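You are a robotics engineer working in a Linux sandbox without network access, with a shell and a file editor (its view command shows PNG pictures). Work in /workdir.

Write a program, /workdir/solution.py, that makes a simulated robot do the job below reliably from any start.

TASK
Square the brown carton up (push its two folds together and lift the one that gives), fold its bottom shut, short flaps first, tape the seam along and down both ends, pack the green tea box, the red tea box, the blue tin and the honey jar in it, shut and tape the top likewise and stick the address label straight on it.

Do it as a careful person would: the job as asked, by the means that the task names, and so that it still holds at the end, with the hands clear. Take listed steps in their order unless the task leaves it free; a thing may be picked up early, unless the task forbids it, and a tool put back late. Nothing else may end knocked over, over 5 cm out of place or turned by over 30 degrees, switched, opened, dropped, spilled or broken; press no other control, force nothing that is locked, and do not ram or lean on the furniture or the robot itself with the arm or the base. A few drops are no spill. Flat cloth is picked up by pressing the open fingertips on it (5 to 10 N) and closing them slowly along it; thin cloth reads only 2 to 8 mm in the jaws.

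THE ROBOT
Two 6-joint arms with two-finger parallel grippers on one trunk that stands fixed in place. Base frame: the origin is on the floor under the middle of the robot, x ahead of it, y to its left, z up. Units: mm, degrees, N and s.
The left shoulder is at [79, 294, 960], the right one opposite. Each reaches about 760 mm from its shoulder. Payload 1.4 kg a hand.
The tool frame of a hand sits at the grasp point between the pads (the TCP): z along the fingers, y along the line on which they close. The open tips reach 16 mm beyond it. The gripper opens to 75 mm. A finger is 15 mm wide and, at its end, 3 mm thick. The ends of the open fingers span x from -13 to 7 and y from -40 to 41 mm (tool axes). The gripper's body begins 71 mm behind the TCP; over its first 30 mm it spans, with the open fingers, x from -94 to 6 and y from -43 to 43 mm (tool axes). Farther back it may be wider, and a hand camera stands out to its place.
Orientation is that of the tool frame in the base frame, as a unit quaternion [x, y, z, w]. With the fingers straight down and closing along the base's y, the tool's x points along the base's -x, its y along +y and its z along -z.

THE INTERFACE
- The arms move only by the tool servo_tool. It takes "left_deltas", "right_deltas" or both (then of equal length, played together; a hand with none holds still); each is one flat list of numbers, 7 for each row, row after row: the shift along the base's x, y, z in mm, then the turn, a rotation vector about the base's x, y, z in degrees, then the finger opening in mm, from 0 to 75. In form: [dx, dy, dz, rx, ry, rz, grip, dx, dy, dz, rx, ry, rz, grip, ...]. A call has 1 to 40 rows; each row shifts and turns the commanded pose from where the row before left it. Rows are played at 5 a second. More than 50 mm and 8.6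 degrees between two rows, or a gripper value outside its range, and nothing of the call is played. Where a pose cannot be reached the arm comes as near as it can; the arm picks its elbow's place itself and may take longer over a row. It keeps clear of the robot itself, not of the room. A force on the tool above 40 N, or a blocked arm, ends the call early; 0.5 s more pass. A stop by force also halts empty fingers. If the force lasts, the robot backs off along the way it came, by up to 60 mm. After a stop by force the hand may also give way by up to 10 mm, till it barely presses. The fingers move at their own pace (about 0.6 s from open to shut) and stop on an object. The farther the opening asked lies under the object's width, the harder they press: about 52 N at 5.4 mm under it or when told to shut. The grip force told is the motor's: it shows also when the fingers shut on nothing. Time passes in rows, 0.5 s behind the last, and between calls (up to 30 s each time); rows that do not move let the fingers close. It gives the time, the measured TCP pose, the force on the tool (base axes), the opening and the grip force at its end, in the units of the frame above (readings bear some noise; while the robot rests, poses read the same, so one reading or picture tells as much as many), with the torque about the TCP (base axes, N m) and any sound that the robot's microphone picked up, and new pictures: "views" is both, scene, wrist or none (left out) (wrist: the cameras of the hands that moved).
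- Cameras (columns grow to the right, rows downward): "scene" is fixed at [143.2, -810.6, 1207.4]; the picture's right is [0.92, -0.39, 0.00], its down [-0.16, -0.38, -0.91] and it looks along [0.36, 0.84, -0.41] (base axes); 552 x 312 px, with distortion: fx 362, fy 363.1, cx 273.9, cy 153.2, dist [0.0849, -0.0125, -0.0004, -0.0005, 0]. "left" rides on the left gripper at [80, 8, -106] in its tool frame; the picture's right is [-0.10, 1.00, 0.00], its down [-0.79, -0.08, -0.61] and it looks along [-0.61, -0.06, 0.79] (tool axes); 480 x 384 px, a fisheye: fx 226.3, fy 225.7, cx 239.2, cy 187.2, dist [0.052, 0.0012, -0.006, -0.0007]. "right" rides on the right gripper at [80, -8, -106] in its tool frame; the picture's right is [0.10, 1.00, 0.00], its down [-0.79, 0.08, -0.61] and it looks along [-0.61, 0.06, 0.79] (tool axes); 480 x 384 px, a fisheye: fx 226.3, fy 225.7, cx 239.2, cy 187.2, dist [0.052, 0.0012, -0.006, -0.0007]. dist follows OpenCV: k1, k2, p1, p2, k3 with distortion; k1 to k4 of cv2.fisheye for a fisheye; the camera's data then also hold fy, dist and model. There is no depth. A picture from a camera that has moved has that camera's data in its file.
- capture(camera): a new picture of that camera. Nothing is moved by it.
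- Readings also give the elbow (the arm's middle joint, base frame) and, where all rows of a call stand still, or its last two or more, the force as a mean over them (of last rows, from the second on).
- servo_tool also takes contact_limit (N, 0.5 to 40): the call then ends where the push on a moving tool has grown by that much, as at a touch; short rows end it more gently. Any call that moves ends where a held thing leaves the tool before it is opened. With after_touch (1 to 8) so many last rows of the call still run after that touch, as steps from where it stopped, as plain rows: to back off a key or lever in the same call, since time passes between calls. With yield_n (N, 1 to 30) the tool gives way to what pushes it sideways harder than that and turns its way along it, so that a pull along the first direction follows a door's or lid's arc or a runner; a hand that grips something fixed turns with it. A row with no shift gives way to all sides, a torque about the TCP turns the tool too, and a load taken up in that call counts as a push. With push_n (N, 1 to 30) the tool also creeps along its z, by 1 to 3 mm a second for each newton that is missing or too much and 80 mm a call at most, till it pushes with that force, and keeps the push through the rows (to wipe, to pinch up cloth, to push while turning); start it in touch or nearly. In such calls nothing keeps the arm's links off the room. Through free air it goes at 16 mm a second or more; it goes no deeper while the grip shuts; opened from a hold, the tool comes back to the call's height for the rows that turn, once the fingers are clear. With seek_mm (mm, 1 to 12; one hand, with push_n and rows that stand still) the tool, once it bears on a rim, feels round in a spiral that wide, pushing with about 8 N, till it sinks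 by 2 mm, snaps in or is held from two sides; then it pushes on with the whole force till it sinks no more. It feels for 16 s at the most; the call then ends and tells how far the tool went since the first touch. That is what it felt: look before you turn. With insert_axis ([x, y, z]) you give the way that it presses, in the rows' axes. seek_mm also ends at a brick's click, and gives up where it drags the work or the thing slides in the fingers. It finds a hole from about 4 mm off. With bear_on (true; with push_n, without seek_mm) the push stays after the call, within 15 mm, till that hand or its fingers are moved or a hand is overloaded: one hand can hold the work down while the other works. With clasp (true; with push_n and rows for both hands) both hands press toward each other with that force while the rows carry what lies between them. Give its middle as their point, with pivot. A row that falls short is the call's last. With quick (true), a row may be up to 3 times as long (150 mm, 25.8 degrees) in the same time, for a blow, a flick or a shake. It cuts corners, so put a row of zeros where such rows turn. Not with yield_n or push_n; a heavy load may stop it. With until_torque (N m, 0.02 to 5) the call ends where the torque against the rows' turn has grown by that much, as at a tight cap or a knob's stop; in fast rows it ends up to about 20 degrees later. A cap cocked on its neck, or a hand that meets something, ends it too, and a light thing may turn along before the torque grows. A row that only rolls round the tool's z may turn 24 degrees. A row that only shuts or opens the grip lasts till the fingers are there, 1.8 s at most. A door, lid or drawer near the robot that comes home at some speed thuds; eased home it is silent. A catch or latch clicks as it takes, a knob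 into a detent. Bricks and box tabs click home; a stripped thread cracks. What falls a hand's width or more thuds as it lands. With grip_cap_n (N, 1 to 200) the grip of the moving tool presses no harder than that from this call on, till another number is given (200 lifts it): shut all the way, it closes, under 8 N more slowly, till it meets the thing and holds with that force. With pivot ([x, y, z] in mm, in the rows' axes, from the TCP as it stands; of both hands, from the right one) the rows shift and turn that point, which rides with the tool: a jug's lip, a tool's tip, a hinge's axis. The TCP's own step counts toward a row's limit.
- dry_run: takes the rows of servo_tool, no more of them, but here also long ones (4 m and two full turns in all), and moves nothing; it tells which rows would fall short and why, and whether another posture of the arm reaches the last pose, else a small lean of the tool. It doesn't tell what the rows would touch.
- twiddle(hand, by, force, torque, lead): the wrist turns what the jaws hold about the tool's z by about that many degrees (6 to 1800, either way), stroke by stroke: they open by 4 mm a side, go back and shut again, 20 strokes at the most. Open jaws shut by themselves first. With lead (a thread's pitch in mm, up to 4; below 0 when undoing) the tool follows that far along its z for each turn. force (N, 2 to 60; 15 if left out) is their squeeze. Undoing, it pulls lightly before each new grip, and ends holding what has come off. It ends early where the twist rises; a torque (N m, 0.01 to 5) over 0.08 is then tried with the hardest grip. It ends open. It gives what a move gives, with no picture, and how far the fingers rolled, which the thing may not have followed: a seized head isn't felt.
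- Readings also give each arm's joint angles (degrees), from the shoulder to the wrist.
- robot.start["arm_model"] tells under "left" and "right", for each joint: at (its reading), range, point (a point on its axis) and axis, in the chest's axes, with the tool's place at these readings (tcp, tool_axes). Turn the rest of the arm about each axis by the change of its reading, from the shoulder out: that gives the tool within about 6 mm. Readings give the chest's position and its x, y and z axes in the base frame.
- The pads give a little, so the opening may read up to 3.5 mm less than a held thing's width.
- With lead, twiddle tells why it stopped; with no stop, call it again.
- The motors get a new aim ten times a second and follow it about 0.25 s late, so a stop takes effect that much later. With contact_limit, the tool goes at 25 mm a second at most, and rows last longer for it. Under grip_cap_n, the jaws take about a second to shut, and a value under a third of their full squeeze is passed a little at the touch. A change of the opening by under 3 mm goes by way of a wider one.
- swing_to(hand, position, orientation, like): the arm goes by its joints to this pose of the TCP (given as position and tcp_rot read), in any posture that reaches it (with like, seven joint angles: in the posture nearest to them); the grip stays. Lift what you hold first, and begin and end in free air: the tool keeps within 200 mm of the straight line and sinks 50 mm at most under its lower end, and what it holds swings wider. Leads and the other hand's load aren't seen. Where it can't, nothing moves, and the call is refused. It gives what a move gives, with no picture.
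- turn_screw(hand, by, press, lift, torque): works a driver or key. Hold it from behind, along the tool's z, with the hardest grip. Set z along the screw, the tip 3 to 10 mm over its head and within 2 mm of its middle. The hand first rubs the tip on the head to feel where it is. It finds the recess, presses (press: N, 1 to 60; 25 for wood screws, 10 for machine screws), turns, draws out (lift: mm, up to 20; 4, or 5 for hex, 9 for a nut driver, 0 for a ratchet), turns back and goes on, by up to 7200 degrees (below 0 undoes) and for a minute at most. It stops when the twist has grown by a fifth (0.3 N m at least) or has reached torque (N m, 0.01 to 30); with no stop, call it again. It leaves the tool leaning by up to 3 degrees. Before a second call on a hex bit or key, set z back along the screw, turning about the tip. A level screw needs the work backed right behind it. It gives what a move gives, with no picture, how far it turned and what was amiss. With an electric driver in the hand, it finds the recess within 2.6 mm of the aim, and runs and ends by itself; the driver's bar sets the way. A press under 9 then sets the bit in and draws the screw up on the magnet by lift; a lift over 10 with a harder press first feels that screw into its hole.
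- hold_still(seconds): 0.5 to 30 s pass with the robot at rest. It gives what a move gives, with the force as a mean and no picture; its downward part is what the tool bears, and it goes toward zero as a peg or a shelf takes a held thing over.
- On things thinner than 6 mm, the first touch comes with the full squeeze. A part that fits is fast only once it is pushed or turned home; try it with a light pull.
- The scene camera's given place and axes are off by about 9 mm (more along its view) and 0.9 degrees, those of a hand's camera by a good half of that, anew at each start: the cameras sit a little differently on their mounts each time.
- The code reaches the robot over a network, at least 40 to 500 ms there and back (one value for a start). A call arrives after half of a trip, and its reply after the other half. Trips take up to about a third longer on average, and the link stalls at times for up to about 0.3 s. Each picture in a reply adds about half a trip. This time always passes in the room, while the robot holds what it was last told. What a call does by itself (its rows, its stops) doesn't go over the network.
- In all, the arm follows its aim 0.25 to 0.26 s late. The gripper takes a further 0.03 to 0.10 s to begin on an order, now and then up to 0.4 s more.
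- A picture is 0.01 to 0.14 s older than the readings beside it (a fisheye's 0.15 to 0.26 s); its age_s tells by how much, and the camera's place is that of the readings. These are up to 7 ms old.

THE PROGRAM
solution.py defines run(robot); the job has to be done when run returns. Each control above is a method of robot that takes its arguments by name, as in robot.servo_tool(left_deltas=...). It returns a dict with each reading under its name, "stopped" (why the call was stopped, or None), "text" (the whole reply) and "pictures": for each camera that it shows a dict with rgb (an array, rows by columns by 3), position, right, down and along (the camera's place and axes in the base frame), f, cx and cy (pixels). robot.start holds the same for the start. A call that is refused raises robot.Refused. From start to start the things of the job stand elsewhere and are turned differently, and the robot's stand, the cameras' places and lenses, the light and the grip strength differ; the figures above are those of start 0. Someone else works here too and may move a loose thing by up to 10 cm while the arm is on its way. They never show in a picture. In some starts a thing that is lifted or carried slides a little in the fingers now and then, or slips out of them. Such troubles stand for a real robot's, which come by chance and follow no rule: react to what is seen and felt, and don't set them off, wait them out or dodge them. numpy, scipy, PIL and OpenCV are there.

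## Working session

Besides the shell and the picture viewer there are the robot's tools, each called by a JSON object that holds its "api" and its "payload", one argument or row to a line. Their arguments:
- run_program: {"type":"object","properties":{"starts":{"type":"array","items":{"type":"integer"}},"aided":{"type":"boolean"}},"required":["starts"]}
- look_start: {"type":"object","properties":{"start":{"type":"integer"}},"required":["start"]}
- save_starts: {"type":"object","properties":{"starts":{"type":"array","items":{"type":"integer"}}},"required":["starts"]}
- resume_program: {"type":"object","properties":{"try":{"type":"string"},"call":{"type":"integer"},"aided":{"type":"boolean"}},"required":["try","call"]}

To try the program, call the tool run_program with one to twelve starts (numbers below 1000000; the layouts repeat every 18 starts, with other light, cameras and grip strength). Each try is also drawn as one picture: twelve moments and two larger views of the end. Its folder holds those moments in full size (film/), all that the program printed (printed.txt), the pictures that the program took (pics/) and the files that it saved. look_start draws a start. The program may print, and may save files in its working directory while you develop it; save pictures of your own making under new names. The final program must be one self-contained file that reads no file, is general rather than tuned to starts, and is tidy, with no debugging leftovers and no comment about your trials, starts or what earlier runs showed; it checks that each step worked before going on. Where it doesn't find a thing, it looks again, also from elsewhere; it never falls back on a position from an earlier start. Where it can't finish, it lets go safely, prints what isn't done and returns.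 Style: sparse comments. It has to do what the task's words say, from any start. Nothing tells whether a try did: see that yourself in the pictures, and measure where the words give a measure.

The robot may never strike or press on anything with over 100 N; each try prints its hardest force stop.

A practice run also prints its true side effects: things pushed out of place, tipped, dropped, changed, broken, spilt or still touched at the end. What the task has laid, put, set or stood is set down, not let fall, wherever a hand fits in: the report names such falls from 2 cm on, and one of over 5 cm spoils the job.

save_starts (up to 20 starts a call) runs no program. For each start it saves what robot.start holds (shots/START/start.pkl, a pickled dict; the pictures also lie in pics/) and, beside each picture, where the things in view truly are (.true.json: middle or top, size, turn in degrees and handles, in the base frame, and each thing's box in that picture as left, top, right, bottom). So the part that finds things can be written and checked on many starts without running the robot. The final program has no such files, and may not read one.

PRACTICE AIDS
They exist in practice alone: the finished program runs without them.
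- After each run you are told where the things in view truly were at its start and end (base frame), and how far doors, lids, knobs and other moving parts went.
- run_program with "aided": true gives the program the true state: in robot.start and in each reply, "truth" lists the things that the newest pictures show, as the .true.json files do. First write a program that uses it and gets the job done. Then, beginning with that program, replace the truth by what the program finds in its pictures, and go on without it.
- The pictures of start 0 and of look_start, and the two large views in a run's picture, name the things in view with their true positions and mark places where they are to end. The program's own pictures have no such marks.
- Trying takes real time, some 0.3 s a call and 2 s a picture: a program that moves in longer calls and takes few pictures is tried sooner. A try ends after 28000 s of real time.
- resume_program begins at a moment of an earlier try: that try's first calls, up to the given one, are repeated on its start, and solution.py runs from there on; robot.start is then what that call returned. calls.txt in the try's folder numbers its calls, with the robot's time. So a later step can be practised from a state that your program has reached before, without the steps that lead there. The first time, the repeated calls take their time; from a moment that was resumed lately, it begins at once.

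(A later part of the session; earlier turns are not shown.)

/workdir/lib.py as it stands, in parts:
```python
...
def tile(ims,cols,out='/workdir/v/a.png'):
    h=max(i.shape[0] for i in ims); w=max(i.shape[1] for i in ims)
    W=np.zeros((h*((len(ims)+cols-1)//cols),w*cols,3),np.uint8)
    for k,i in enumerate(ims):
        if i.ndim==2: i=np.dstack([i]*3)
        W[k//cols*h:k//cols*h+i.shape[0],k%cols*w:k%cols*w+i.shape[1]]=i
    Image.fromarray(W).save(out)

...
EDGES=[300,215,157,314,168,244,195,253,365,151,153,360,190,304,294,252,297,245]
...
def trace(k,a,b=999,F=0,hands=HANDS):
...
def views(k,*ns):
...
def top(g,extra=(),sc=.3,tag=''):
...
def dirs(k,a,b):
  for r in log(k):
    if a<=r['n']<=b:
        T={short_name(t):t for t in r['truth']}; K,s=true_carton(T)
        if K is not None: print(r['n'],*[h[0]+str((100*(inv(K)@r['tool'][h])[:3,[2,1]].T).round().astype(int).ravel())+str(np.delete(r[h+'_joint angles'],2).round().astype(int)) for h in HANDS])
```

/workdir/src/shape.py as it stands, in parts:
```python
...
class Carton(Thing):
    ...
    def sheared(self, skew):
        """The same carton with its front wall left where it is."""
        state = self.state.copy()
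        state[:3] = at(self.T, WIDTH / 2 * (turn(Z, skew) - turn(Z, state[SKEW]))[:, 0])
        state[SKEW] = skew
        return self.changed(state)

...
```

```bash
cd /workdir && cat src/tape.py src/job.py; cat lib.py | head -80; ls runs/066_start39 runs/066_start39/film
```

```text
AXIS = 29.0
ROLLER = np.array([141.5, -50.5, AXIS])
HANDLE = pose([-48, -17.5, AXIS], axes([sd(20), 0, -cd(20)], X))
GUN = np.array([(x, -17.5, AXIS, 20) for x in (-135, -100, -65)] + [(110, -25, AXIS, 26)]
               + [(36 + 30 * cd(a), 8 + 30 * sd(a), AXIS, 30) for a in range(0, 360, 60)]
               + [(*ROLLER[:2], z, 12) for z in (12, 44)])
DRAGS = np.array([pose([x, -17.5, AXIS + abs(tilt) / 4], turn(X, tilt) @ turn(Y, lean) @ axes(-Z, c * X))
                  for x in (-135, -110, -85, -50) for tilt in (-36, -24, -12, 0, 12, 24, 36) for lean in range(-60, 61, 5) for c in (1, -1)])
FLATS = tips([turn(Y, lean) @ axes(-Z, c * X) for lean in range(-60, 61, 5) for c in (1, -1)])
SEAM = np.array([  # the roller's way round the carton: x, z, its course, the gun's lean and the force on the card
    (122.5, 7, 90, 0, 4), (122.5, 22, 90, 0, 4), (122.5, 36, 90, 0, 3.5), (123, 48, 90, 0, 0.5), (124, 62, 90, 0, 0),
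    (119, 70, 180, 0, 0), (104, 70, 180, 0, 0), (100, 63, 180, 0, 3), (88, 63, 180, 0, 8), (66, 63, 180, 0, 8),
    (44, 63, 180, 0, 8), (20, 63, 180, -8, 7), (-10, 63, 180, -20, 7), (-40, 63, 180, -33, 7), (-65, 63, 180, -44, 7),
    (-85, 63, 180, -52, 6), (-98, 63, 180, -57, 3), (-108, 64, 180, -57, 0.5), (-122, 64, 180, -57, 0),
    (-128, 54, 270, -57, 0), (-127, 42, 270, -57, 0), (-122.5, 38, 270, -57, 3), (-122.5, 22, 270, -57, 4),
    (-122.5, 4, 270, -57, 4)])
HANDOVER = 11


def on_seam(carton, x, z, course, lean, force):
    """The roller's frame, the way it goes and its force on the card."""
    R = carton.T[:3, :3] @ turn(Y, -course)
    return carton.T @ pose([x, 0, z], axes(-Y, -Z) @ turn(Z, -lean)), R[:, 0], force * R[:, 2]


class Taper(Folder):
    """Tapes the carton's seam."""

    home = rest = None
    astray = cut = False

    def heard(self, sound):
        return any(line.startswith('heard') and sound in line for line in self.now['text'].split('\n'))

    def on_gun(self, gun):
        """The hand's pose on the handle, turned as far as the wrist needs; the gun follows as the jaws shut."""
        poses = pose(at(gun.T, HANDLE[:3, 3]), turn(Z, np.arange(16.0)) @ gun.T[:3, :3] @ HANDLE[:3, :3])
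        return poses[np.argmin(np.abs(np.maximum(self.arm['right'].solve(poses)[0][:, 5], 113.0) - 113.0))]

    def drag_gun(self, place):
        """Drags the gun as far toward the place as one grip allows."""
        gun, plans = self.things['tape gun'], []
        for share in (1.0, 0.6, 0.3):
            way = np.insert(place, 2, TABLE) - gun.state
            goal = gun.changed(gun.state + share * np.append(way[:3], wrap(way[3])))
            marks = [(lifted(g.T, up), 0 * Z, g.boxes()) for g in (gun, goal) for up in (0, 45)]
            stance = self.stance('right', marks, 62, DRAGS, lambda R: 2 * np.abs(R[:, 2, 1]), without=('tape gun',))
            plans.append((stance.cost - 2 * share, (stance, goal)))
        stance, goal = best(plans)
        stance.approach(stance(lifted(gun.T, 45.0)), stance(lifted(gun.T, 36.0)))
        self.move(10.0, right=stance(gun.T))
        self.jaws('right', 0.0, grip_cap_n=14.0)
        pull = 1.2 * unit(goal.state[:3] - gun.state[:3] + Z)
        self.move(6.0, right=[stance(blend(gun.T, goal.T, t), pull) for t in np.linspace(0, 1, 6)] + [stance(goal.T)])
        self.jaws('right', 62.0, grip_cap_n=200.0)
        self.move(10.0, right=stance(lifted(goal.T, 45.0)))
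        self.things['tape gun'] = goal
        return self.review([goal, gun], ['right'], enough=0.25)

    def take_gun(self, doubts=2):
        gun = self.review([self.things['tape gun']], ['right'], enough=0.25)
        for _ in range(4):
            if self.arm['right'].solve(pose([0 * Z, 80 * Z]) @ self.on_gun(gun))[1].min() < 2.0:
                if self.home is None and not self.astray:
                    self.home = gun.state[[0, 1, 3]]
                plain = gun.changed([0, 0, TABLE, 0])
                probes = [('right', lifted(plain.T @ HANDLE, up)[None], 60, 0 * Z) for up in (0, 80)]
                gun = self.drag_gun(self.spot(gun.state[[0, 1, 3]], [plain], GUN[2:, :3], probes, (130.0, 130.0, 60.0)))
        T = self.on_gun(gun)
        self.travel('right', lifted(T, 60.0), 65.0)
        if doubts and not self.unmoved('right', 'tape gun', 0.25):
            self.show('GUNMOVED', [])
            return self.take_gun(doubts - 1)
        self.settle(right=lifted(T, 36.0))
        self.settle(right=T)
        if abs(self.jaws('right', 0.0) - 22.0) > 5.0:
            raise Failed('the tape gun is not in the hand')
        self.arm['right'].hold(np.column_stack([at(inv(HANDLE), GUN[:, :3]), GUN[:, 3]]), 4.0, at(inv(HANDLE), [15, -5, AXIS]))
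        self.rest, self.astray = self.rest if self.astray else T, False
        del self.things['tape gun']
        self.move(10.0, right=lifted(T, 80.0))
        return Stance(self, 'right', 22.0, 0.0, pose(-ROLLER) @ HANDLE)

    def leave_gun(self):
        """Lays the gun back; if it has slipped, it lies somewhere on the way."""
        T, gun = self.rest, self.rest @ inv(HANDLE)
        gun = Thing('tape gun', [*gun[:2, 3], TABLE, heading(gun[:, 0])])
        if self.holds('right'):
            self.travel('right', lifted(T, 60.0), step=25.0)
            self.settle(right=lifted(T, 25.0))
            self.move(6.0, right=lifted(T, -2.0))
        self.astray = not self.holds('right')
        self.arm['right'].hold()
        self.move(right=self.aim['right'])
        self.jaws('right', 60.0)
        if self.astray:
            gun.state[:2] += 0.4 * (self.carton.state[:2] - gun.state[:2])
        else:
            self.move(right=lifted(T, 60.0))
        self.things['tape gun'] = gun

    def clamp(self, rivals):
        """Presses both long flaps shut with the left hand's spread fingers."""
        carton = self.carton
        angles = np.linspace(min(carton.state[[5 + BACK, 5 + FRONT]]), 90.0, 5)
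        spans, plans = np.minimum(75.0, 2 * (76.75 - 60 * sd(angles))), []
        for x in (-15, -40, -65):
            frames = carton.T @ pose(grid([x], [0], HEIGHT / 2 + BOARD + 60 * cd(angles)))
            marks = [(lifted(T, 3.0), -force * Z, carton.folded({BACK: a, FRONT: a}).boxes())
                     for T, a, force in zip(frames, angles, np.linspace(2, 10, 5))]
            marks[0] = lifted(frames[0], 25.0), *marks[0][1:]
            stance = self.stance('left', marks, spans[0], FLATS, lambda R: 1 + R[:, 2, 2] - x / 100, rivals=[None] * 4 + rivals)
            plans.append((stance.cost, (stance, frames)))
        stance, frames = best(plans)
        stance.approach(stance(lifted(frames[0], 25.0)), stance(lifted(frames[0], 10.0)))
        for T, span, (_, force, _) in zip(frames, spans, marks):
            self.move(10.0, span, left=stance(T, force))
        self.jaws('left', 20.0)
        self.things['carton'] = carton.folded(dict.fromkeys(range(4), 90.0))
        return stance, frames[-1]

    def steady(self, rivals):
        """Moves the left hand from the seam to beside the tape."""
        carton = self.carton
        plans = [(self.stance('left', [(T, -10 * Z, carton.boxes())] * len(rivals), 0, liking=lambda R: 1 + R[:, 2, 2], rivals=rivals), T)
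                 for T in carton.T @ pose(grid((-50, -15), [52], [HEIGHT / 2 + BOARD + 1]))]
        stance, T = min(plans, key=lambda plan: plan[0].cost)
        self.withdraw('left')
        stance.approach(stance(lifted(T, 20.0)), stance(lifted(T, 8.0)))
        self.move(10.0, left=[stance(T), stance(T, -10 * Z)])
        return stance, T

    def tape(self):
        gun = self.take_gun()
        carton, trim = self.carton, np.zeros(3)
        along = carton.T[:3, 0]
        rivals = gun.shapes([on_seam(carton, *row) for row in SEAM])
        stay, spot = self.clamp([rivals[HANDOVER - 1]])

        def run(row, gain=0.8):
            T, way, push = on_seam(carton, *row)
            free = np.array([way, carton.T[:3, 1], np.cross(way, carton.T[:3, 1])])[:3 - push.any()]
            for _ in range(1 if push.any() else 4):
                force = push + 0.6 * way + trim
                self.move(6.0, right=gun(T, force), left=stay(spot, -10 * Z - 0.6 * (force @ along) * along))
                self.show('%d %d %s %s %s' % (row[0], row[1], trim @ carton.T[:3, :3], (gun.lag(T) @ carton.T[:3, :3]).round(), 'r' * self.heard('rip')), [])
                trim[:] = np.clip(trim + gain * gun.lack(T, *free) @ free, -3.0, 3.0)
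                if np.abs(free @ gun.lag(T)).max() < 3.5:
                    break

        start = lambda off: gun(on_seam(carton, SEAM[0, 0] + off, *SEAM[0, 1:])[0])
        gun.grip = 0.0
        gun.approach(start(35.0), start(15.0))
        if not self.holds('right'):
            raise Failed('the tape gun has slipped')
        for k, row in enumerate(SEAM):
            if k == HANDOVER:
                stay, spot = self.steady(rivals[HANDOVER - 1::2])
            run(row)
        for lean, force in ((-42, 3.5), (-30, 3.5), (-24, 4.5), (-18, 5.5)):
            run([-128, *SEAM[-1, 1:3], lean, force], 0.0)
            if self.heard('snap'):
                break
        else:
            raise Failed('the tape is not cut')
        self.cut = True
        self.move(8.0, right=[gun(on_seam(carton, x, *SEAM[-1, 1:3], lean, 0)[0]) for x in (-136, -165)], left=stay(spot, -10 * Z))
        self.withdraw('left')
        self.park('left')
        self.leave_gun()

    def taped(self, steep):
        """Whether the seam and both end walls are more deeply coloured than the card on either side."""
        views = [self.look(h, at(self.carton.T, [-70 * s, 0, 30]), 260.0, steep * Z - s * self.carton.T[:3, 0]) for h, s in SIDE.items()]
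        carton = self.inspect()
        spots = np.vstack([grid((-113.5, 113.5), [0], (26, 38)), grid(range(-90, 91, 30), [0], [HEIGHT / 2 + BOARD])])
        facing = np.array([-X, -X, X, X] + [Z] * 7) @ carton.T[:3, :3].T
        P = at(carton.T, spots[:, None] + grid([0], (-9, -3, 3, 9, -55, -45, 45, 55), [0]))
        deeper = []
        for view in views:
            rgb = sample(view.rgb, view.project(P)) + 5.0
            depth = np.log(rgb[..., 0] / rgb[..., 2])
            deeper.append((depth[:, :4].min(1) - depth[:, 4:].mean(1)) * (((view.T[:3, 3] - P[:, 0]) * facing).sum(1) > 0))
        self.show('taped %s' % (100 * np.max(deeper, 0)).round(), [])
        return np.max(deeper, 0).min() > 0.05

    def seal(self):
        if not self.cut:
            self.align(False)
            self.tape()
        if self.astray:
            self.take_gun()
            self.leave_gun()
        self.cut = False
        if not any(map(self.taped, (0.7, 0.3))):
            raise Failed('the tape does not run along the seam and down both ends')

    def tidy(self):
        if self.home is not None:
            gun = self.review([self.things['tape gun']], ['right'], enough=0.25)
            for _ in range(3):
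                if np.abs((gun.state[[0, 1, 3]] - self.home) * [1, 1, 2]).max() > 20.0:
                    gun = self.drag_gun(self.home)
        self.park(*HANDS)


class Job(Packer):
    def upend(self):
        if self.carton.roll:
            self.roll()

    def turn_over(self):
        if not self.carton.closed:
            if not self.carton.roll:
                self.roll()
            self.things['carton'] = self.carton.reversed()
        self.upend()
        self.align(True)

    def steps(self):
        return ([('find the things', self.survey), ('square the carton', self.square), ('stand it on end', self.upend),
                 ('shut the bottom', self.shut), ('tape the bottom', self.seal), ('turn the carton over', self.turn_over)]
                + [(f'pack the {name}', lambda name=name: self.stow(name)) for name in GOODS]
                + [('shut the top', self.shut), ('tape the top', self.seal), ('stick the label on', self.label),
                   ('put the tape gun back', self.tidy)])

    def let_go(self):
        """Frees both hands, puts down what they hold and takes the arms clear."""
        troubles = (Failed, self.robot.Refused)
        if self.load:
            self.put_back()
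        for h in HANDS:
            with suppress(*troubles):
                self.move(12.0, **{h: self.q[h]})
            if self.pinches(h):
                self.jaws(h, 24.0)
            with suppress(*troubles):
                self.withdraw(h, back=35.0)
        with suppress(*troubles):
            self.park('left')
        if self.rest is not None and 'tape gun' not in self.things:
            self.leave_gun()
        self.park('right', 'left')

    def attempt(self, step):
        for tries_left in (2, 1, 0):
            try:
                if tries_left < 2 and self.edge is not None:
                    self.reinspect()
                return step()
            except (Failed, self.robot.Refused) as trouble:
                self.trouble(trouble)
                self.let_go()
                if not tries_left:
                    raise
import json,pickle,glob
for f in ('kin','body','shape','cam','rig','find','carton','tape','pack','job','dev'): exec(compile(open(f'/workdir/src/{f}.py').read(),f'/workdir/src/{f}.py','exec'))
print=_print
np.set_printoptions(precision=1, suppress=True, linewidth=200)
from PIL import Image
def start(i): return pickle.load(open(f'/workdir/shots/{i}/start.pkl','rb'))
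def truth(i):
    T={}
    for c in ['scene','right','left']:
        for t in json.load(open(f'/workdir/shots/{i}/pics/000_{c}.true.json'))['things']: T[t['name']]=t
    return T
def rundir(k):
    if k==-1: return sorted(glob.glob('/workdir/runs/*'))[-1]
    if isinstance(k,tuple): return sorted(glob.glob(f'/workdir/runs/{k[0]:03d}_*start{k[1]}'))[0]
    return sorted(glob.glob(f'/workdir/runs/{int(k):03d}_*'))[0]
def log(k):
    out=[]
    with open(rundir(k)+'/log.pkl','rb') as f:
        while True:
            try: out.append(pickle.load(f))
            except EOFError: return out
def ortho(v,z,x0,x1,y0,y1,res=2):
    xs=np.arange(x1,x0,-res); ys=np.arange(y1,y0,-res)
    P=np.stack(list(np.meshgrid(xs,ys,indexing='ij'))+[np.full((len(xs),len(ys)),z)],-1).astype(float)
    m=v.project(P).astype(np.float32)
    return cv2.remap(v.rgb,m[...,0],m[...,1],cv2.INTER_LINEAR)
def tile(ims,cols,out='/workdir/v/a.png'):
    h=max(i.shape[0] for i in ims); w=max(i.shape[1] for i in ims)
    W=np.zeros((h*((len(ims)+cols-1)//cols),w*cols,3),np.uint8)
    for k,i in enumerate(ims):
        if i.ndim==2: i=np.dstack([i]*3)
        W[k//cols*h:k//cols*h+i.shape[0],k%cols*w:k%cols*w+i.shape[1]]=i
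    Image.fromarray(W).save(out)

def flat_truth(T):
    T={k.replace('brown carton ',''):v for k,v in T.items()}
    M={'brown carton':(0,0),'left wall':(-35,0),'back wall':(149.9,0),'right wall':(185.2,0),'left bottom flap':(-35,-84.9),'left top flap':(-35,84.9),'right bottom flap':(185.2,-84.9),'right top flap':(185.2,84.9),'front bottom flap':(0,-88.8),'front top flap':(0,88.8),'back bottom flap':(149.9,-88.8),'back top flap':(149.9,88.8)}
    a=np.array([complex(*M[k]) for k in M if k in T]); b=np.array([complex(*T[k]['centre'][:2]) for k in M if k in T])
    r=np.vdot(a-a.mean(),b-b.mean()); r/=abs(r); o=b.mean()-r*a.mean()
    return pose([o.real,o.imag,740],turn(Z,np.degrees(np.angle(r))))

def plan(v,F,x0,x1,y0,y1,res=.5,grid=20):
    xs=np.arange(x0,x1,res); ys=np.arange(y1,y0,-res)
    P=np.stack(list(np.meshgrid(xs,ys))+[np.zeros((len(ys),len(xs)))],-1)
    m=v.project(at(F,P)).astype(np.float32)
    im=cv2.remap(v.rgb,m[...,0],m[...,1],cv2.INTER_CUBIC)
    if grid:
        for x in range(int(np.ceil(x0/grid))*grid,x1,grid):
            cv2.putText(im,str(x),(int((x-x0)/res)-8,10),0,.35,(255,255,0))
            for y in range(int(np.ceil(y0/grid))*grid,y1,grid):
                cv2.circle(im,(int((x-x0)/res),int((y1-y)/res)),1,(0,255,0),-1)
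                cv2.putText(im,str(y),(0,int((y1-y)/res)+3),0,.35,(255,255,0))
    return im

def true_things(T):
    W={}
    for k in SHAPES:
        n={'tape gun':'red tape gun','leaflet':'carton leaflet'}.get(k,k)
        if n in T:
            t=T[n]; p=at(pose(t['centre'],turn(Z,t['yaw'])),[0,-94*(k=='leaflet'),0]); W[k]=Thing(k,[*p[:2],740,t['yaw']])
    F=flat_truth(T); W['carton']=Carton(*at(F,[75,0,0])[:2],heading(F[:3,0]))
    return W
def survey(st,cal=False):
    T,V=pickle.load(open(f'/workdir/data/s{st}.pkl','rb')); arms={h:Arm(h) for h in HANDS}; out=[]
    if cal:
        c=pickle.load(open('/workdir/cal.pkl','rb'))
        for h in HANDS: arms[h].state,arms[h].gain=c[st,h]
    for h,q,q0,pic in V:
        v=View(pic,arms[h],q,arms[h].balls(q,75),RADII); v.q0=q0; out.append(v)
    return true_things(T),arms,out
def draw(v,things,others=(),reach=2.5,sc=1):
    im=cv2.resize(np.clip(v.rgb,0,255).astype(np.uint8),None,fx=sc,fy=sc,interpolation=cv2.INTER_CUBIC)
    P,m,n,part,ok=v.edges([p for t in things for p in t.parts()],[p for t in others for p in t.parts()],reach); px=v.project(P)
    for p,a,o in zip(px,m,ok):
        p,a=[tuple(int(x) for x in (z+.5)*sc) for z in (p,a)]
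        if o: cv2.line(im,p,a,(255,0,255))
        cv2.circle(im,p,1,(0,255,0) if o else (255,0,0),-1)
    return im[:int(280*sc)]
EDGES=[300,215,157,314,168,244,195,253,365,151,153,360,190,304,294,252,297,245]
class Fake:
runs/066_start39:
calls.txt
film
film.png
log.pkl
out.txt
pics
printed.txt
solution.py
state038_s1.pkl
state153_s2.pkl
state170_s3.pkl
view000l.pkl
view000r.pkl
view003l.pkl
view005l.pkl
view007l.pkl
view009l.pkl
view011l.pkl
view012l.pkl
view013l.pkl
view014l.pkl
view015l.pkl
view016l.pkl
view017l.pkl
view018l.pkl
view019l.pkl
view020l.pkl
view021l.pkl
view024r.pkl
view026r.pkl
view028r.pkl
view029r.pkl
view030r.pkl
view031r.pkl
view032r.pkl
view033r.pkl
view034r.pkl
view035r.pkl
view036r.pkl
view037r.pkl
view038r.pkl
view051l.pkl
view053r.pkl
view068l.pkl
view070r.pkl
view085r.pkl
view087l.pkl
view122r.pkl
view124l.pkl
view151r.pkl
view153l.pkl
view167l.pkl
view170r.pkl
view188r.pkl
view190l.pkl
view207l.pkl
view210r.pkl
view229r.pkl
view231l.pkl
view243l.pkl
view245r.pkl
view262l.pkl
view265r.pkl

runs/066_start39/film:
00_0s.png
01_29s.png
02_73s.png
03_101s.png
04_138s.png
05_209s.png
06_291s.png
07_360s.png
08_464s.png
09_580s.png
10_849s.png
11_1021s.png
```

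```bash
cd /workdir && sed -n '80,200p' lib.py | cut -c1-220; echo; cat fake.py | cut -c1-200; sed -n '/== s2/,$p' runs/066_start39/out.txt | cut -c1-200 | head -40
```

```text
class Fake:
    class Refused(Exception): pass
    fake=True
    def __init__(s,st):
        s.start=dict(start(st),text='',stopped=None); s.T={h:chain(h,np.delete(s.start[h+'_joint angles'],2))[0] for h in HANDS}; s.t=0
    def servo_tool(s,**k):
        r=dict(s.start)
        for h in HANDS:
            for row in np.reshape(k.get(h+'_deltas',[]),(-1,7)):
                assert np.linalg.norm(row[:3])<50 and np.linalg.norm(row[3:6])<8.6,row
                s.T[h]=pose(s.T[h][:3,3]+row[:3],from_rotvec(row[3:6])@s.T[h][:3,:3])
            r[h+'_joint angles']=list(np.insert(joints(h,s.T[h])[0],2,0))
        s.t+=.7+k.get('seconds',0)+max(len(k.get(h+'_deltas',[])) for h in HANDS)/35
        r['time_s']=s.t; r['pictures']={}
        return r
    hold_still=servo_tool
def world(st,cls=None):
    g=(cls or Finder)(Fake(st)); g.things=true_things(pickle.load(open('/workdir/layouts.pkl','rb'))[st]); g.edge=EDGES[st]
    g.things.setdefault('leaflet',Thing('leaflet',[780,-200,740,-90]))
    return g
def trace(k,a,b=999,F=0,hands=HANDS):
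    G=np.eye(4)
    for p in glob.glob(rundir(k)+'/state*')+glob.glob(rundir(k)+'/view*')[:1]:
        e=pickle.load(open(p,'rb')); G=e.get('self',e)['gauge']; break
    for r in log(k):
        if a<=r['n']<=b:
            T={short_name(t):t for t in r['truth']}; K,s=true_carton(T)
            if K is None: continue
            K=G@K; f=lambda v:str(np.round(v).astype(int).tolist()).replace(',','')
            print(r['n'],'%.0f'%r['time_s'],*[h[0]+f(at(inv(K)@r['tool'][h],TIP))+F*f(10*push(r,h)@K[:3,:3]) for h in hands],'C'+f(K[:3,3]),f(Rot.from_matrix(K[:3,:3]).as_euler('ZYX',degrees=True)),'sk%.0f'%s,
              ' '.join('%s%.0f'%(''.join(w[0] for w in n.split()[:2]),t['now']) for n,t in sorted(T.items()) if 'flap' in n and abs(t['now'])>2 and abs(t['now']-90)>.6))
def views(k,*ns):
    out=[]; arms={}
    for p in sorted(glob.glob(rundir(k)+'/view*')):
        if not ns or int(p[-8:-5]) in ns:
            d=pickle.load(open(p,'rb')); v=View.__new__(View); v.__dict__.update(d); v.n=int(p[-8:-5])
            v.arm=arms.setdefault(d['arm']['hand'],Arm(d['arm']['hand'])); v.arm.__dict__.update(d['arm'])
            v.raw=cv2.GaussianBlur(v.raw.astype(np.float32),(0,0),.6); v.clear=v.clear.astype(np.float32); v.things={}
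            for n,t in d['things'].items():
                v.things[n]=Carton(0,0,0) if n=='carton' else Thing(n,[]); v.things[n].__dict__.update(t)
            out.append(v)
    return out
def true_model(v):
    T={k:t for k,t in v.truth.items() if t['n']>=v.n-1}; K,a=true_carton(T); K=v.gauge@K
    e=Rot.from_matrix(K[:3,:3]).as_euler('ZYX',degrees=True); c=Carton(0,0,0); c.roll=round(e[2]/90)*90.
    c.state=np.array([*K[:3,3],e[0],a]+[v.truth.get('%s %s flap'%(s,n),{}).get('now',0) for n in('bottom','top') for s in('right','back','left','front')])
    return c.reversed() if v.things['carton'].state[9]>45 else c
def top(g,extra=(),sc=.3,tag=''):
    im=np.full((int(800*sc),int(1300*sc),3),235,np.uint8); px=lambda P:np.int32(np.c_[(480-P[:,1])*sc,(900-P[:,0])*sc])
    cv2.fillConvexPoly(im,px(np.array([[163,416],[163,-416],[0,-416],[0,416]])),(120,120,120)); cv2.polylines(im,[px(np.array([[g.edge,480],[g.edge,-900]]))],0,(0,120,120))
    col={'carton':(170,130,90),'leaflet':(255,255,255),'tape gun':(200,0,0),'label feeder':(40,40,40),'green tea box':(0,150,0),'red tea box':(220,60,60),'blue tin':(0,0,220),'honey jar':(220,180,0)}
    for t in g.things.values():
        for T,p in t.parts(): cv2.fillConvexPoly(im,cv2.convexHull(px(at(T,p.corners))),col.get(t.name,(0,0,0)))
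    for t in extra:
        for T,p in t.parts(): cv2.polylines(im,[cv2.convexHull(px(at(T,p.corners)))],1,(200,0,200))
    cv2.putText(im,tag,(2,14),0,.5,(0,0,0)); im[-1]=0; im[:,-1]=0
    return im
def push(r,h):
    q=np.delete(r[h+'_joint angles'],2); a=Arm(h); G=np.array([a.give(q,e,TIP) for e in np.eye(3)]); w=STIFFNESS/np.array([.2,.5,.35,.035,.035,.045])
    return np.linalg.lstsq((G*w).T,(r['aim'][h]-q)*w,rcond=None)[0]
def dirs(k,a,b):
  for r in log(k):
    if a<=r['n']<=b:
        T={short_name(t):t for t in r['truth']}; K,s=true_carton(T)
        if K is not None: print(r['n'],*[h[0]+str((100*(inv(K)@r['tool'][h])[:3,[2,1]].T).round().astype(int).ravel())+str(np.delete(r[h+'_joint angles'],2).round().astype(int)) for h in HANDS])

import sys,os,io
from lib import *
import lib
class Dry(Dev,[c for n,c in lib.__dict__.items() if n in('Folder','Taper','Packer','Job')][-1]):
    def view(s,h): pass
    def match(s,v,g,*a): return g[0]
    def pick(s,S,name):
        s.width=breadth(name); r=super().pick(S,name); s.width=22; return r
    def show(s,*a,**k): pass
    def note(s,r): pass
    def pinches(s,h): return True
    def holds(s,h): return True
    def taped(s,x): return True
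    def heard(s,x): return True
    def jaws(s,h,grip,**k):
        super().jaws(h,grip,**k); return s.width if hasattr(s,'width') else 22
    def reach(s,h,T,force=(0,0,0),point=(0,0,0)):
        q=super().reach(h,T,force,point); s.real[tuple(q.round(4))]=super().reach(h,T); return q
    def take(s,r):
        super().take(r)
        if s.live: s.q={h:s.real.get(tuple(s.aim[h].round(4)),s.aim[h]) for h in HANDS}
    real={}
    def route(s,h,goal,grip):
        c=s.arm[h].clearance(goal,grip,[],other=s.shape(other(h)))
        if c<.3: lib.print('clash',*[f.function for f in inspect.stack()[3:7] if f.function!='approach'],h[0],'%.1f'%c)
        return super().route(h,goal,grip)
Stance.lag=lambda s,f:np.zeros(3)
def dry(st,f):
    out=[]; lib.print=lambda *a:out.append(' '.join(' '.join(map(str,a)).split()))
    g=world(st,Dry); g.st=st; t0=time.time()
    try: g.park(*HANDS); f(g)
    except Failed as e:
        import traceback; lib.print('FAIL',e,*['%s:%d'%(t.name,t.lineno) for t in traceback.extract_tb(e.__traceback__) if 'src' in t.filename and 'rig' not in t.filename])
    return '%d cpu%.0f t%.0f '%(st,time.time()-t0,g.now['time_s'])+'; '.join(out).replace('why ','')
def one(f,st,a): return str(a)+dry(st,lambda g:f(g,*a))[1:]
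def scan(f,st,args,n=300):
    import multiprocessing as mp
    with mp.Pool(2) as p:
        for l in p.starmap(one,[(f,st,a) for a in args],1): print(l[:n])
def each(f,starts=None):
    import multiprocessing as mp
    with mp.Pool(2) as p:
        for l in p.starmap(dry,[(s,f) for s in starts or [int(a) for a in sys.argv[1:]] or range(18)],1): print(l[:700])
def load(g,tag):
    for k,d in pickle.load(open('data/%s%d.pkl'%(tag,g.st),'rb')).items(): g.things[k].__dict__.update(d)
#153 t530 == s2 [93 1 9 1 0] dC[-0 0 0][0 0 0] bb9 lt4 lw93
why deed l 7.2 0:J4=0.1 5:carton29=-0.2
#163 t580 lead 2.5 dC[107 55 -6][-77 47 49] bb7 lt4 lw87
#170 t604 == s3 [87 3 8 -1 -1] dC[1 0 -2][-0 0 -0] bb7 lt4 lw87
#180 TROUBLE a short flap does not fold shut:1416 fold_ends:1345
#203 t746 lead 2.5 dC[22 -12 -2][0 -0 -4] bb7 lw91 rb2
#221 TROUBLE a short flap does not fold shut:1416 fold_ends:1345
#239 t872 lead 2.5 dC[14 4 -2][0 0 -1] bb8 lt4 lw77
#258 t920 lead 2.5 dC[21 -2 -1][0 -0 0] bb8 lw91
#278 TROUBLE a short flap does not fold shut:1416 fold_ends:1345
EXC Failed('a short flap does not fold') run:2014 attempt:1872 shut:1416 fold_ends:1345
```

```bash
cd /workdir && cat src/body.py
```

```text
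TABLE = 740.0
TIP = np.array([-3.0, 0.0, 16.0])
FINGER = np.array([(2, 14.5, 1.6), (-8, 14.5, 1.6), (3, 3, 3), (-19, 3, 3), (1, -11, 4.5), (-15, -11, 4.5),
                   (-31, -11, 4.5), (0, -27, 7), (-22, -27, 7), (-43, -27, 7), (-5, -45, 12), (-32, -45, 12),
                   (-57, -45, 12), (-5, -61, 12), (-42, -62, 12), (-80, -62, 12)])
PALM = np.array([(x, y, -79, 14) for x in (-8, -44, -80) for y in (-30, 0, 30)]
                + [(-44, 0, -112, 30), (-44, 0, -150, 32), (-44, 0, -188, 34), (-80, 0, -105, 16),
                   (0, 0, -126, 10), (25, 0, -124, 11), (52, 0, -122, 12), (82, 0, -116, 22)], float)
RADII = np.concatenate([FINGER[:, 2], FINGER[:, 2], PALM[:, 3], [42, 44, 36, 36, 40, 45, 55, 45, 45, 45, 48]])
ROOM = np.concatenate([np.tile(np.clip(0.14 * (16 - FINGER[:, 1]), 2, 12), 2), np.full(len(PALM), 14), np.full(11, 20)])
HAND = 2 * len(FINGER) + len(PALM)
UPPER = np.arange(len(RADII) - 4, len(RADII))
LENS = {h: pose([79.4, 7.9 * s, -106.1], axes([-0.61, -0.06 * s, 0.79], [-0.1 * s, 1, 0])) for h, s in SIDE.items()}
TIPS = np.r_[:4, len(FINGER):len(FINGER) + 4]


def box(T, lo, hi):
    lo, hi = np.array(lo, float), np.array(hi, float)
    return inv(T @ pose((lo + hi) / 2)), np.abs(hi - lo) / 2


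def gaps(P, boxes):
    """Distance of each point from the nearest box; one with two half sizes is round."""
    flat = P.reshape(-1, 3).T
    best = np.full(flat.shape[1], 1e3)
    for T, half in boxes:
        p = np.abs(T[:3, :3] @ flat + T[:3, 3:])
        d = (p if len(half) == 3 else np.array([np.hypot(p[0], p[1]), p[2]])) - half[:, None]
        best = np.minimum(best, np.sqrt((np.maximum(d, 0) ** 2).sum(0)) + np.minimum(d.max(0), 0))
    return best.reshape(P.shape[:-1])


def apart(P, Q, radii):
    square = (P * P).sum(-1)[..., None] + (Q * Q).sum(-1)[..., None, :] - 2 * P @ np.swapaxes(Q, -1, -2)
    return (np.sqrt(np.abs(square)) - radii).min(-1)


STAND = box(np.eye(4), [-300, -420, 788], [168, 420, 860])
MAST = box(np.eye(4), [-100, -40, 0], [0, 40, 2000])
TOP = box(np.eye(4), [0, -2000, 0], [2000, 2000, TABLE])
USUAL = np.r_[0, 0.15, np.zeros(12), -1.3, 0, -0.95, 0]
DOUBT = np.r_[0.25, 0.25, 0.3, 2.3, 1.3, 2.1, 4.3, 3.5, 4.6, 0.35, 0.45, 0.3, 10.0, 2.3, 1.5, 0.13, 0.3, 0.2]


class Arm:
    """Geometry of one arm. Joint angles are as read; poses are as they truly are."""

    def __init__(self, hand):
        self.hand = hand
        self.state, self.gain = USUAL, np.array([0.975, 1.0, 1.04], np.float32)
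        self.hold()

    @property
    def state(self):
        return self.errors

    @state.setter
    def state(self, errors):
        foot = pose([60.0, 300.0 * SIDE[self.hand], 900.0])
        self.errors, self.offset = errors, errors[:6]
        self.mount = pose(errors[6:9], from_rotvec(errors[9:12]))
        self.base = foot @ pose(errors[12:15], from_rotvec(errors[15:18])) @ inv(foot)

    def hold(self, balls=np.zeros((0, 4)), weight=0.0, centre=(0, 0, 0)):
        self.held, self.weight, self.centre = np.array(balls, float), weight, centre
        self.radii = np.concatenate([RADII, self.held[:, 3]])
        self.room = np.concatenate([ROOM, np.full(len(balls), 10.0)])

    def sag(self, q):
        """What the gears give, unread, under the hand and its load."""
        return 0.1 * (self.give(q, -11.0 * Z, (-35, 0, -122)) + self.give(q, -self.weight * Z, self.centre))

    def tool(self, q):
        return self.base @ chain(self.hand, q + self.offset + self.sag(q))[0]

    def solve(self, T):
        q, margin = joints(self.hand, inv(self.base) @ T)
        q = q - self.offset
        return q, np.minimum(np.minimum(q - LOW, HIGH - q).min(-1), margin + 5.0)

    def give(self, q, force, point):
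        """How far the joints must be aimed past q to put this force on a point of the tool."""
        T, P, A = chain(self.hand, q + self.offset)
        arms = (T[..., :3, :3] @ np.asarray(point, float)[..., None])[..., 0] + T[..., :3, 3]
        torque = (A * np.cross(arms[..., None, :] - P, np.asarray(force, float)[..., None, :])).sum(-1)
        return np.degrees(torque / 1000.0 / STIFFNESS)

    def stretch(self, q, give):
        """How far the aim lies past the tool, as a share of what the robot allows before it takes the arm for blocked."""
        return np.linalg.norm((chain(self.hand, q + give)[0] - chain(self.hand, q)[0])[..., :3, 3], axis=-1) / 86.0

    def balls(self, q, grip):
        T, P, A = chain(self.hand, q + self.offset)
        fingers = [np.column_stack([FINGER[:, 0], s * (grip / 2 + FINGER[:, 2]), FINGER[:, 1]]) for s in (1, -1)]
        place = lambda p: p @ np.swapaxes(T[..., :3, :3], -1, -2) + T[..., None, :3, 3]
        _, p2, p3, p4, p5, _ = np.moveaxis(P, -2, 0)
        links = ([p5 + 65.0 * SIDE[self.hand] * A[..., 4, :]] + [p4 + t * (p3 - p4) for t in np.linspace(0, 1, 6)]
                 + [p3 + t * (p2 - p3) for t in (0.25, 0.5, 0.75, 1.0)])
        return at(self.base, np.concatenate([place(np.vstack(fingers + [PALM[:, :3]])), np.stack(links, -2),
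                                             place(self.held[:, :3])], -2))

    def clearance(self, q, grip, boxes, touched=(), other=None, wanted=None):
        """Least gap round the arm as a share of what is wanted; the fingertips may meet the touched boxes."""
        P = self.balls(q, grip)
        gap = gaps(P, touched)
        gap[..., TIPS] = 1e3
        gap = np.minimum(gap, gaps(P, boxes))
        free = np.r_[:HAND, len(RADII):len(self.radii)]
        gap[..., free] = np.minimum(gap[..., free], apart(P[..., free, :], P[..., UPPER, :], RADII[UPPER] + 6.0))
        if other is not None:
            gap = np.minimum(gap, apart(P, *other) - 10.0)
        return ((gap - self.radii) / (wanted or self.room)).min(-1)

    def leeway(self, q, grip):
        """Like clearance, for the gap that the robot itself reckons it has to its stand."""
        P = at(inv(self.base), self.balls(q - self.offset, grip))[..., :len(RADII), :]
        return (gaps(P, [STAND]) - RADII).min(-1) / 8.0
```

```bash
cd /workdir && cat > t.py <<'E'
from lib import *
trace((66,39),170,181,1)
dirs((66,39),177,180)
import glob
tile([np.array(Image.open(p).convert('RGB').resize((480,270))) for p in sorted(glob.glob('runs/066_start39/film/*'))[-3:]],3)
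E
python3 t.py; cat src/dev.py | cut -c1-200 | head -130
```

```text
170 604 l[-528 326 162][-4 -21 20] r[0 -133 206][-1 -4 4] C[430 -171 866] [-52 0 0] sk87 bb7 lt4
171 634 l[-528 327 163][-4 -20 17] r[0 -133 206][-2 -5 7] C[430 -171 866] [-52 0 0] sk87 bb7 lt4
172 639 l[-131 -2 109][-59 11 42] r[-1 -133 206][-1 -5 7] C[430 -171 866] [-52 0 0] sk87 bb7 lt4
173 640 l[-119 0 109][-50 8 31] r[-1 -133 206][-1 -5 7] C[430 -171 866] [-52 0 0] sk87 bb7 lt4
174 642 l[-126 2 108][1 -2 -2] r[-1 -133 206][-1 -5 7] C[430 -171 866] [-52 0 0] sk87 bb7 lt4
175 643 l[-126 0 108][-2 1 2] r[-1 -133 206][-1 -5 7] C[430 -171 866] [-52 0 0] sk87 bb7 lt4
176 645 l[-126 0 108][-2 1 2] r[-1 -133 206][-1 -4 5] C[430 -171 866] [-52 0 0] sk87 bb7 lt4
177 648 l[-126 0 108][-2 1 2] r[130 -1 107][-5 -8 21] C[430 -171 866] [-52 0 0] sk87 bb7 lt4
178 649 l[-121 0 108][-2 1 2] r[125 0 110][-6 -6 11] C[427 -168 866] [-52 0 0] sk87 bb7 lt4
179 651 l[-113 -1 111][64 -6 -34] r[120 0 113][-46 -4 0] C[428 -168 866] [-52 0 0] sk86 bb7 lb3 lt4 rb2
180 653 l[-112 -2 110][123 -9 -79] r[119 0 113][-87 0 -9] C[429 -170 866] [-52 0 0] sk86 bb7 lb3 lt4 rb2
181 655 l[-114 -1 110][34 -4 -24] r[119 -1 113][-75 -1 -23] C[426 -164 866] [-50 0 0] sk86 bb7 lb3 lt4 rb2
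177 l[ 70  -4 -71 -47  72 -50][ 45  12 101  26  82  40] r[  1  18 -98 -28 -94 -17][   7   28   67   77   85 -108]
178 l[ 70  -4 -71 -47  72 -50][ 45  12 101  26  82  40] r[  2  18 -98 -28 -94 -18][   8   27   69   76   86 -106]
179 l[ 70  -3 -72 -49  71 -50][46 14 98 27 84 42] r[  8  19 -98 -28 -94 -20][  10   25   72   73   89 -105]
180 l[ 70   1 -72 -52  69 -50][47 14 98 27 86 44] r[ 15  18 -97 -26 -94 -21][  12   23   76   69   93 -105]


import pickle, time, glob, os
np.set_printoptions(precision=1, suppress=True, linewidth=200, legacy='1.25')
_print = print
def print(*a):
    with open('out.txt', 'a') as f: _print(' '.join(' '.join(str(x) for x in a).replace('. ', ' ').replace('.]', ']').split()).replace('[ ', '['), file=f)
def short_name(t): return t['name'].replace('brown carton ', '').replace('red tape', 'tape').replace('carton leaflet', 'leaflet').replace('address ', '')
def true_carton(T):
    """Frame with z toward the bottom flaps, y toward the back wall; skew; flap angles (bottom first)."""
    a = [T[k]['now'] if k != 'back wall' else 180 - T[k]['now'] for k in ('left wall', 'right wall', 'back wall') if k in T]
    a = a[0] if a else 90.0
    e = np.array([cd(a), 0, sd(a)]); n = np.array([sd(a), 0, -cd(a)]); o = -75 * e
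    side = {'front': (o, -Z, 50.75), 'back': (o + 150 * e, Z, 50.75), 'left': (-110 * X, -n, 47.25), 'right': (110 * X, n, 47.25)}
    A, B, D, E = [], [], [], []
    for k, (c, out, hv) in side.items():
        name = 'brown carton' if k == 'front' else k + ' wall'
        if name in T: A.append(c + 1.75 * out); B.append(T[name]['centre'])
        if k != 'front' and name in T: D.append(-Y); E.append(T[name]['axis'])
        for end, s in (('top', 1), ('bottom', -1)):
            t = T.get('%s %s flap' % (k, end))
            if t: A.append(c + s * hv * Y + 1.75 * out); B.append(t['pivot']); D.append(np.cross(s * Y, -out)); E.append(t['axis'])
    if len(A) < 2: return None, a
    A, B = np.array(A), np.array(B, float)
    R = Rot.align_vectors(np.vstack([B - B.mean(0), 60 * np.array(E)]), np.vstack([A - A.mean(0), 60 * np.array(D)]))[0].as_matrix()
    return pose(B.mean(0) - R @ A.mean(0), R @ np.column_stack([X, Z, -Y])), a

class Dev:
    SKIP = ('robot', 'now', 'q', 'live', 'dice', 'load')
    def __init__(self, robot, res=None):
        self.truth, self.n, self.live, self.gauge = {}, 0, False, np.eye(4)
        super().__init__(robot)
        if res:
            for d in glob.glob('/workdir/runs/%03d_start*' % res):
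                for p in glob.glob(d + '/state*.pkl'):
                    e = pickle.load(open(p, 'rb'))
                    if all(np.allclose(e['key'][k], robot.start[k], atol=.25) for k in e['key']): break
                else: continue
                break
            else: raise Exception('no state')
            self.restore(e)
        self.live = True
        self.note(self.now)
    def restore(self, e):
        self.__dict__.update({k: v for k, v in e['self'].items() if k not in ('arm', 'things')})
        for h in HANDS: self.arm[h].__dict__.update(e['self']['arm'][h])
        self.things = {}
        for k, d in e['self']['things'].items():
            self.things[k] = Carton(0, 0, 0) if k == 'carton' else Thing(k, []); self.things[k].__dict__.update(d)
    def mark(self, tag):
        d = {k: v for k, v in self.__dict__.items() if k not in self.SKIP}
        d.update(arm={h: self.arm[h].__dict__ for h in HANDS}, things={k: t.__dict__ for k, t in self.things.items()}, tag=tag)
        pickle.dump(dict(self=d, now={k: v for k, v in self.now.items() if k != 'pictures'}, key={k: self.now[k] for k in ('left_joint angles', 'right_joint angles')}), open('state%03d_%s.pkl' % (self
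        self.show('== %s %s' % (tag, self.carton.state[4:9].round()), [])
    def take(self, r):
        super().take(r)
        if self.live:
            self.n += 1
            odd = [l[:170] for l in r['text'].split('\n') if l and not l.startswith(('left_', 'right_', 'time_s', 'chest')) and 'joints allow' not in l and 'stops so far' not in l and not l.startswith
            if odd: print('   #%d' % self.n, odd)
            self.note(r)
    def note(self, r):
        for t in r.get('truth', []):
            k = short_name(t); old = self.truth.get(k)
            if k in (*GOODS, 'tape gun', 'label', 'label feeder'):
                h = min(HANDS, key=lambda h: np.linalg.norm(self.tool(h)[:3, 3] - t['centre'])); t = dict(t, inhand=at(inv(self.tool(h)), t['centre']), held=self.arm[h].weight > 0)
                if old and np.linalg.norm(np.subtract(old['centre'], t['centre'])) > 8 and min(np.linalg.norm(x.get('inhand', 0)) for x in (t, old)) > (190 if 'brown' in k else 75): print('   #%d MOVE
                if old and t['held'] and old.get('held') and np.linalg.norm(old['inhand']) < 70 and k in GOODS and np.linalg.norm(t['inhand'] - old['inhand']) > 4.5: print('   #%d SLID' % self.n, k, o
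            self.truth[k] = dict(t, n=self.n)
        e = {k: v for k, v in r.items() if k != 'pictures'}
        with open('log.pkl', 'ab') as f: pickle.dump(dict(e, n=self.n, aim=self.aim, sent=self.sent, tool={h: self.tool(h) for h in HANDS}), f)
    def view(self, h):
        v = super().view(h)
        pickle.dump(dict(v.__dict__, raw=np.asarray(self.now['pictures'][h]['rgb'], np.uint8), clear=v.clear.astype(np.uint8), arm=v.arm.__dict__, truth=self.truth, gauge=self.gauge, things={k: t.__di
        return v
    def survey(self):
        super().survey()
        if self.truth: 
            D = self.carton.T @ inv(true_carton(self.truth)[0]); self.gauge = pose([0, 0, 0], turn(Z, heading(D[:3, 0])))
            self.gauge[:2, 3] = (self.carton.state[:3] - at(self.gauge, true_carton(self.truth)[0][:3, 3]))[:2]
            print('edge', self.edge, 'err', *['%.0f' % self.err(k) for k in list(WHERE)[2:]])
    def err(self, k): return np.hypot(*(at(self.gauge, self.truth[k]['centre']) - self.things[k].state[:3])[:2]) if k in self.truth else -1
    def true(self):
        K, a = true_carton({k: t for k, t in self.truth.items() if t.get('n') == self.n})
        if K is not None:
            K = self.gauge @ K
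            if K[:3, 2] @ self.carton.T[:3, 2] < -.5: K = K @ spun(X, 180)
        return K
    def stance(self, h, marks, grip, *a, **kw):
        S = super().stance(h, marks, grip, *a, **kw); rivals = kw.get('rivals'); boxes = self.boxes(*kw.get('without', ['carton']))
        if S.cost > getattr(self, 'why', 1.5):
            arm = self.arm[h]; s = ''
            for k, (t, (T, F, touched)) in enumerate(zip(np.linspace(-.5, .5, len(marks)), marks)):
                q, m = arm.solve(T @ pose(R=from_rotvec(t * S.spin)) @ S.G); a = q + arm.give(q, F, inv(S.G)[:3, 3]); riv = rivals and rivals[min(k, len(rivals) - 1)]
                mm = np.minimum(np.minimum(a - LOW, HIGH - a) + 2, np.minimum(q - LOW, HIGH - q))
                P = arm.balls(q, grip); gt = (gaps(P, touched) - arm.radii) / arm.room; gt[TIPS] = 9; gb = (gaps(P, boxes) - arm.radii) / arm.room
                v = {'J%d' % (mm.argmin() + 1): min(m, mm.min()) / 9, 'carton%d' % gt.argmin(): gt.min(), 'room%d' % gb.argmin(): gb.min(), 'rival': arm.clearance(q, grip, [], other=riv), 'aimed': arm
                s += ''.join(' %d:%s=%.1f' % (k, n, x) for n, x in v.items() if x < .5)
            S.why = " ".join(sorted({w.split(":")[1].split("=")[0][:4]: w for w in sorted(s.split(), key=lambda w: -float(w.split("=")[1]))}.values()))
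        return S
    def show(self, tag='', hands=HANDS, tips=None, K=None):
        s = '#%d t%.0f %s' % (self.n, self.now['time_s'], tag); C = self.true()
        for h in hands:
            s += ' %s%s' % (h[0], at(inv(K if K is not None else C if C is not None else self.carton.T) @ self.tool(h), (tips or {}).get(h, TIP)).round())
        T = {k: t for k, t in self.truth.items() if t.get('n') == self.n}
        if C is not None: D = inv(self.carton.T) @ C; s += ' dC%s%s' % (D[:3, 3].round(), rotvec(D[:3, :3]).round())
        s += ' ' + ' '.join('%s%.0f' % (''.join(w[0] for w in k.split()[:2]), t['now']) for k, t in sorted(T.items()) if 'now' in t and abs(t['now']) > 1.5 and k not in ('back wall', 'right wall' if '
        a, _, b = s.partition(' dC'); b = b.replace('-0 ', '0 ').replace('-0]', '0]'); print(a + (' dC' + b) * (b != getattr(self, 'said', 0))); self.said = b

def guarded(f):
    def run(robot):
        try: f(robot)
        except Exception as e:
            import traceback
            print('EXC', repr(e)[:200], *['%s:%d' % (t.name, t.lineno) for t in traceback.extract_tb(e.__traceback__)][1:])
    return run

import inspect
_approach = Stance.approach
def approach(S, *a):
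    if hasattr(S, 'why'): print('why', inspect.stack()[1].function, S.hand[0], '%.1f' % S.cost, S.why)
    _approach(S, *a)
Stance.approach = approach
```

View /workdir/v/a.png

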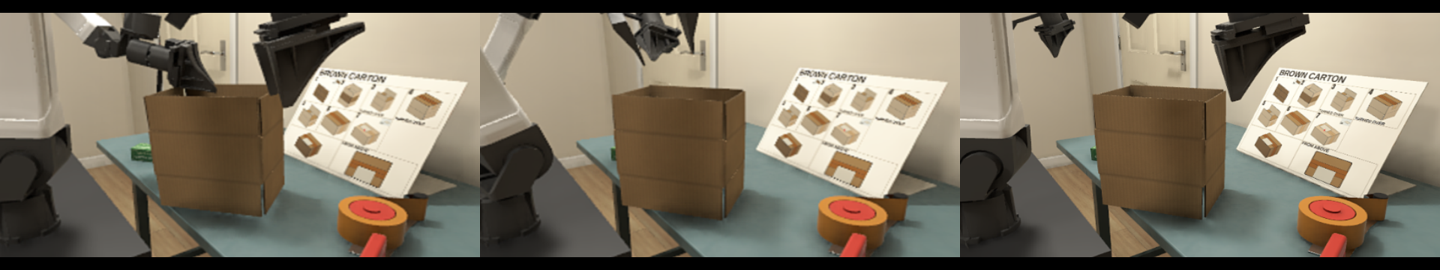

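```bash
cd /workdir && sed -n '/== s1/,/== s2/p' runs/066_start39/out.txt | cut -c1-170; echo; sed -n '/== s1/,$p' runs/066_start47/out.txt | cut -c1-170 | head -24; cat > t.py <<'E'
from lib import *
ims=[]
for k,n in (((66,39),38),((66,39),87),((66,47),38),((66,47),53),((66,45),38)):
    v=[v for v in views(k) if v.n<=n][-1]
    class G: things=v.things; edge=EDGES[k[1]%18]
    ims.append(top(G,[v.things['carton'].sheared(135)],tag=str((k,v.n))))
tile(ims,3)
E
python3 t.py
```

```text
#38 t142 == s1 [2 0 0 0 0] dC[0 0 -0][0 -0 -0] lw2
#88 t298 att [60 45 -66] dC[1 -1 1][0 -0 -0] lw2
#101 t329 pin 9.4 4.6 -0.7 dC[1 -1 -0][0 -1 -0] lw2
#107 t342 arc 0 [5.8 -1.6 -5 ] [2.2 -5.7 -8.3] dC[-1 -1 -1][0 -1 0] lw2
#108 t344 arc 15 [2.3 -2.3 1.8] [3.7 -8 -9.2] dC[-3 -1 -2][0 -1 -0] lw14
#109 t346 arc 30 [-3.5 -3.1 -0.5] [4.2 -8.3 -9 ] dC[-2 -3 -2][-0 -1 0] lw27 rb2
#110 t349 arc 50 [0.3 -2.7 -0.2] [4.6 -9.2 -9 ] dC[-1 -3 -2][-0 -1 0] lw48 rb4
#111 t352 arc 70 [-25.8 -14.1 6.9] [8.1 -15.6 -11.3] dC[9 -6 -7][-0 1 2] lw53 rb5
#112 t356 arc 95 [-0.5 -2.6 1 ] [11.6 -12.2 -8.3] dC[-4 0 -4][1 0 -0] lw87 rb6
#113 t359 arc 118 [4.3 4 0.5] [11 -12 -8.4] dC[-7 3 -5][0 0 0] lw112 rb6
#117 MOVED green tea box [1 9 0]
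#118 t396 held r[-41 -110 100] dC[-45 12 -24][5 -17 1] bb25 fb5 lt13 lw97 rb2
#125 t425 att [48 52 -71] dC[-1 -0 -1][0 0 0] bb12 lw65 rb-3
#135 t456 pin 7.2 5.2 0.3 dC[1 -2 -2][-0 0 -0] bb12 lw62 rb-3
#140 t466 arc 70 [7.4 3.6 -7.7] [-1.6 -5.7 -7.3] dC[-6 2 0][1 0 -0] bb11 lw73
#141 t469 arc 95 [4.7 4.3 -6.8] [-1.3 -5.9 -7.4] dC[1 1 0][1 -1 -0] bb11 lw94 rb3
#142 MOVED green tea box [2 13 0]
#142 t473 arc 118 [4.1 14.3 -6.2] [-2.2 -4.5 -7.1] dC[21 2 0][1 -9 0] bb11 bt-4 lb-3 lw117 rb4
#147 t508 held r[-32 -113 125] dC[25 -6 -6][3 -22 1] bb10 bt-2 lb-5 lw135 rb4
#153 t530 == s2 [93 1 9 1 0] dC[-0 0 0][0 0 0] bb9 lt4 lw93

#38 t117 == s1 [2 0 0 0 0] dC[0 0 -0][0 -0 -0] lw2
#55 t182 att [60 45 -66] dC[-1 -2 3][0 -0 -0] lw2
#61 ['stopped in row 20 (left hand): the arm was blocked (hand on something outside); the commanded pose is now the measured one']
#63 TROUBLE a move was cut short square:1282 erect:1253 pin:1227 move:710 play:727
#107 t297 att [60 45 -66] dC[-0 -1 2][0 0 -0] lw2
#113 ['stopped in row 20 (left hand): the arm was blocked (hand on something outside); the commanded pose is now the measured one']
#115 TROUBLE a move was cut short square:1282 erect:1253 pin:1227 move:710 play:727
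#126 t345 att [60 45 -66] dC[-0 -0 0][0 0 -0] lw2
#131 ['stopped in row 20 (left hand): the arm was blocked (hand on something outside); the commanded pose is now the measured one']
#133 TROUBLE a move was cut short square:1282 erect:1253 pin:1227 move:710 play:727
EXC Failed('a move was cut short') run:2014 attempt:1872 square:1282 erect:1253 pin:1227 move:710 play:727Traceback (most recent call last):
  File "/workdir/t.py", line 6, in <module>
    ims.append(top(G,[v.things['carton'].sheared(135)],tag=str((k,v.n))))
                      ~~~~~~~~^^^^^^^^^^
KeyError: 'carton'
```

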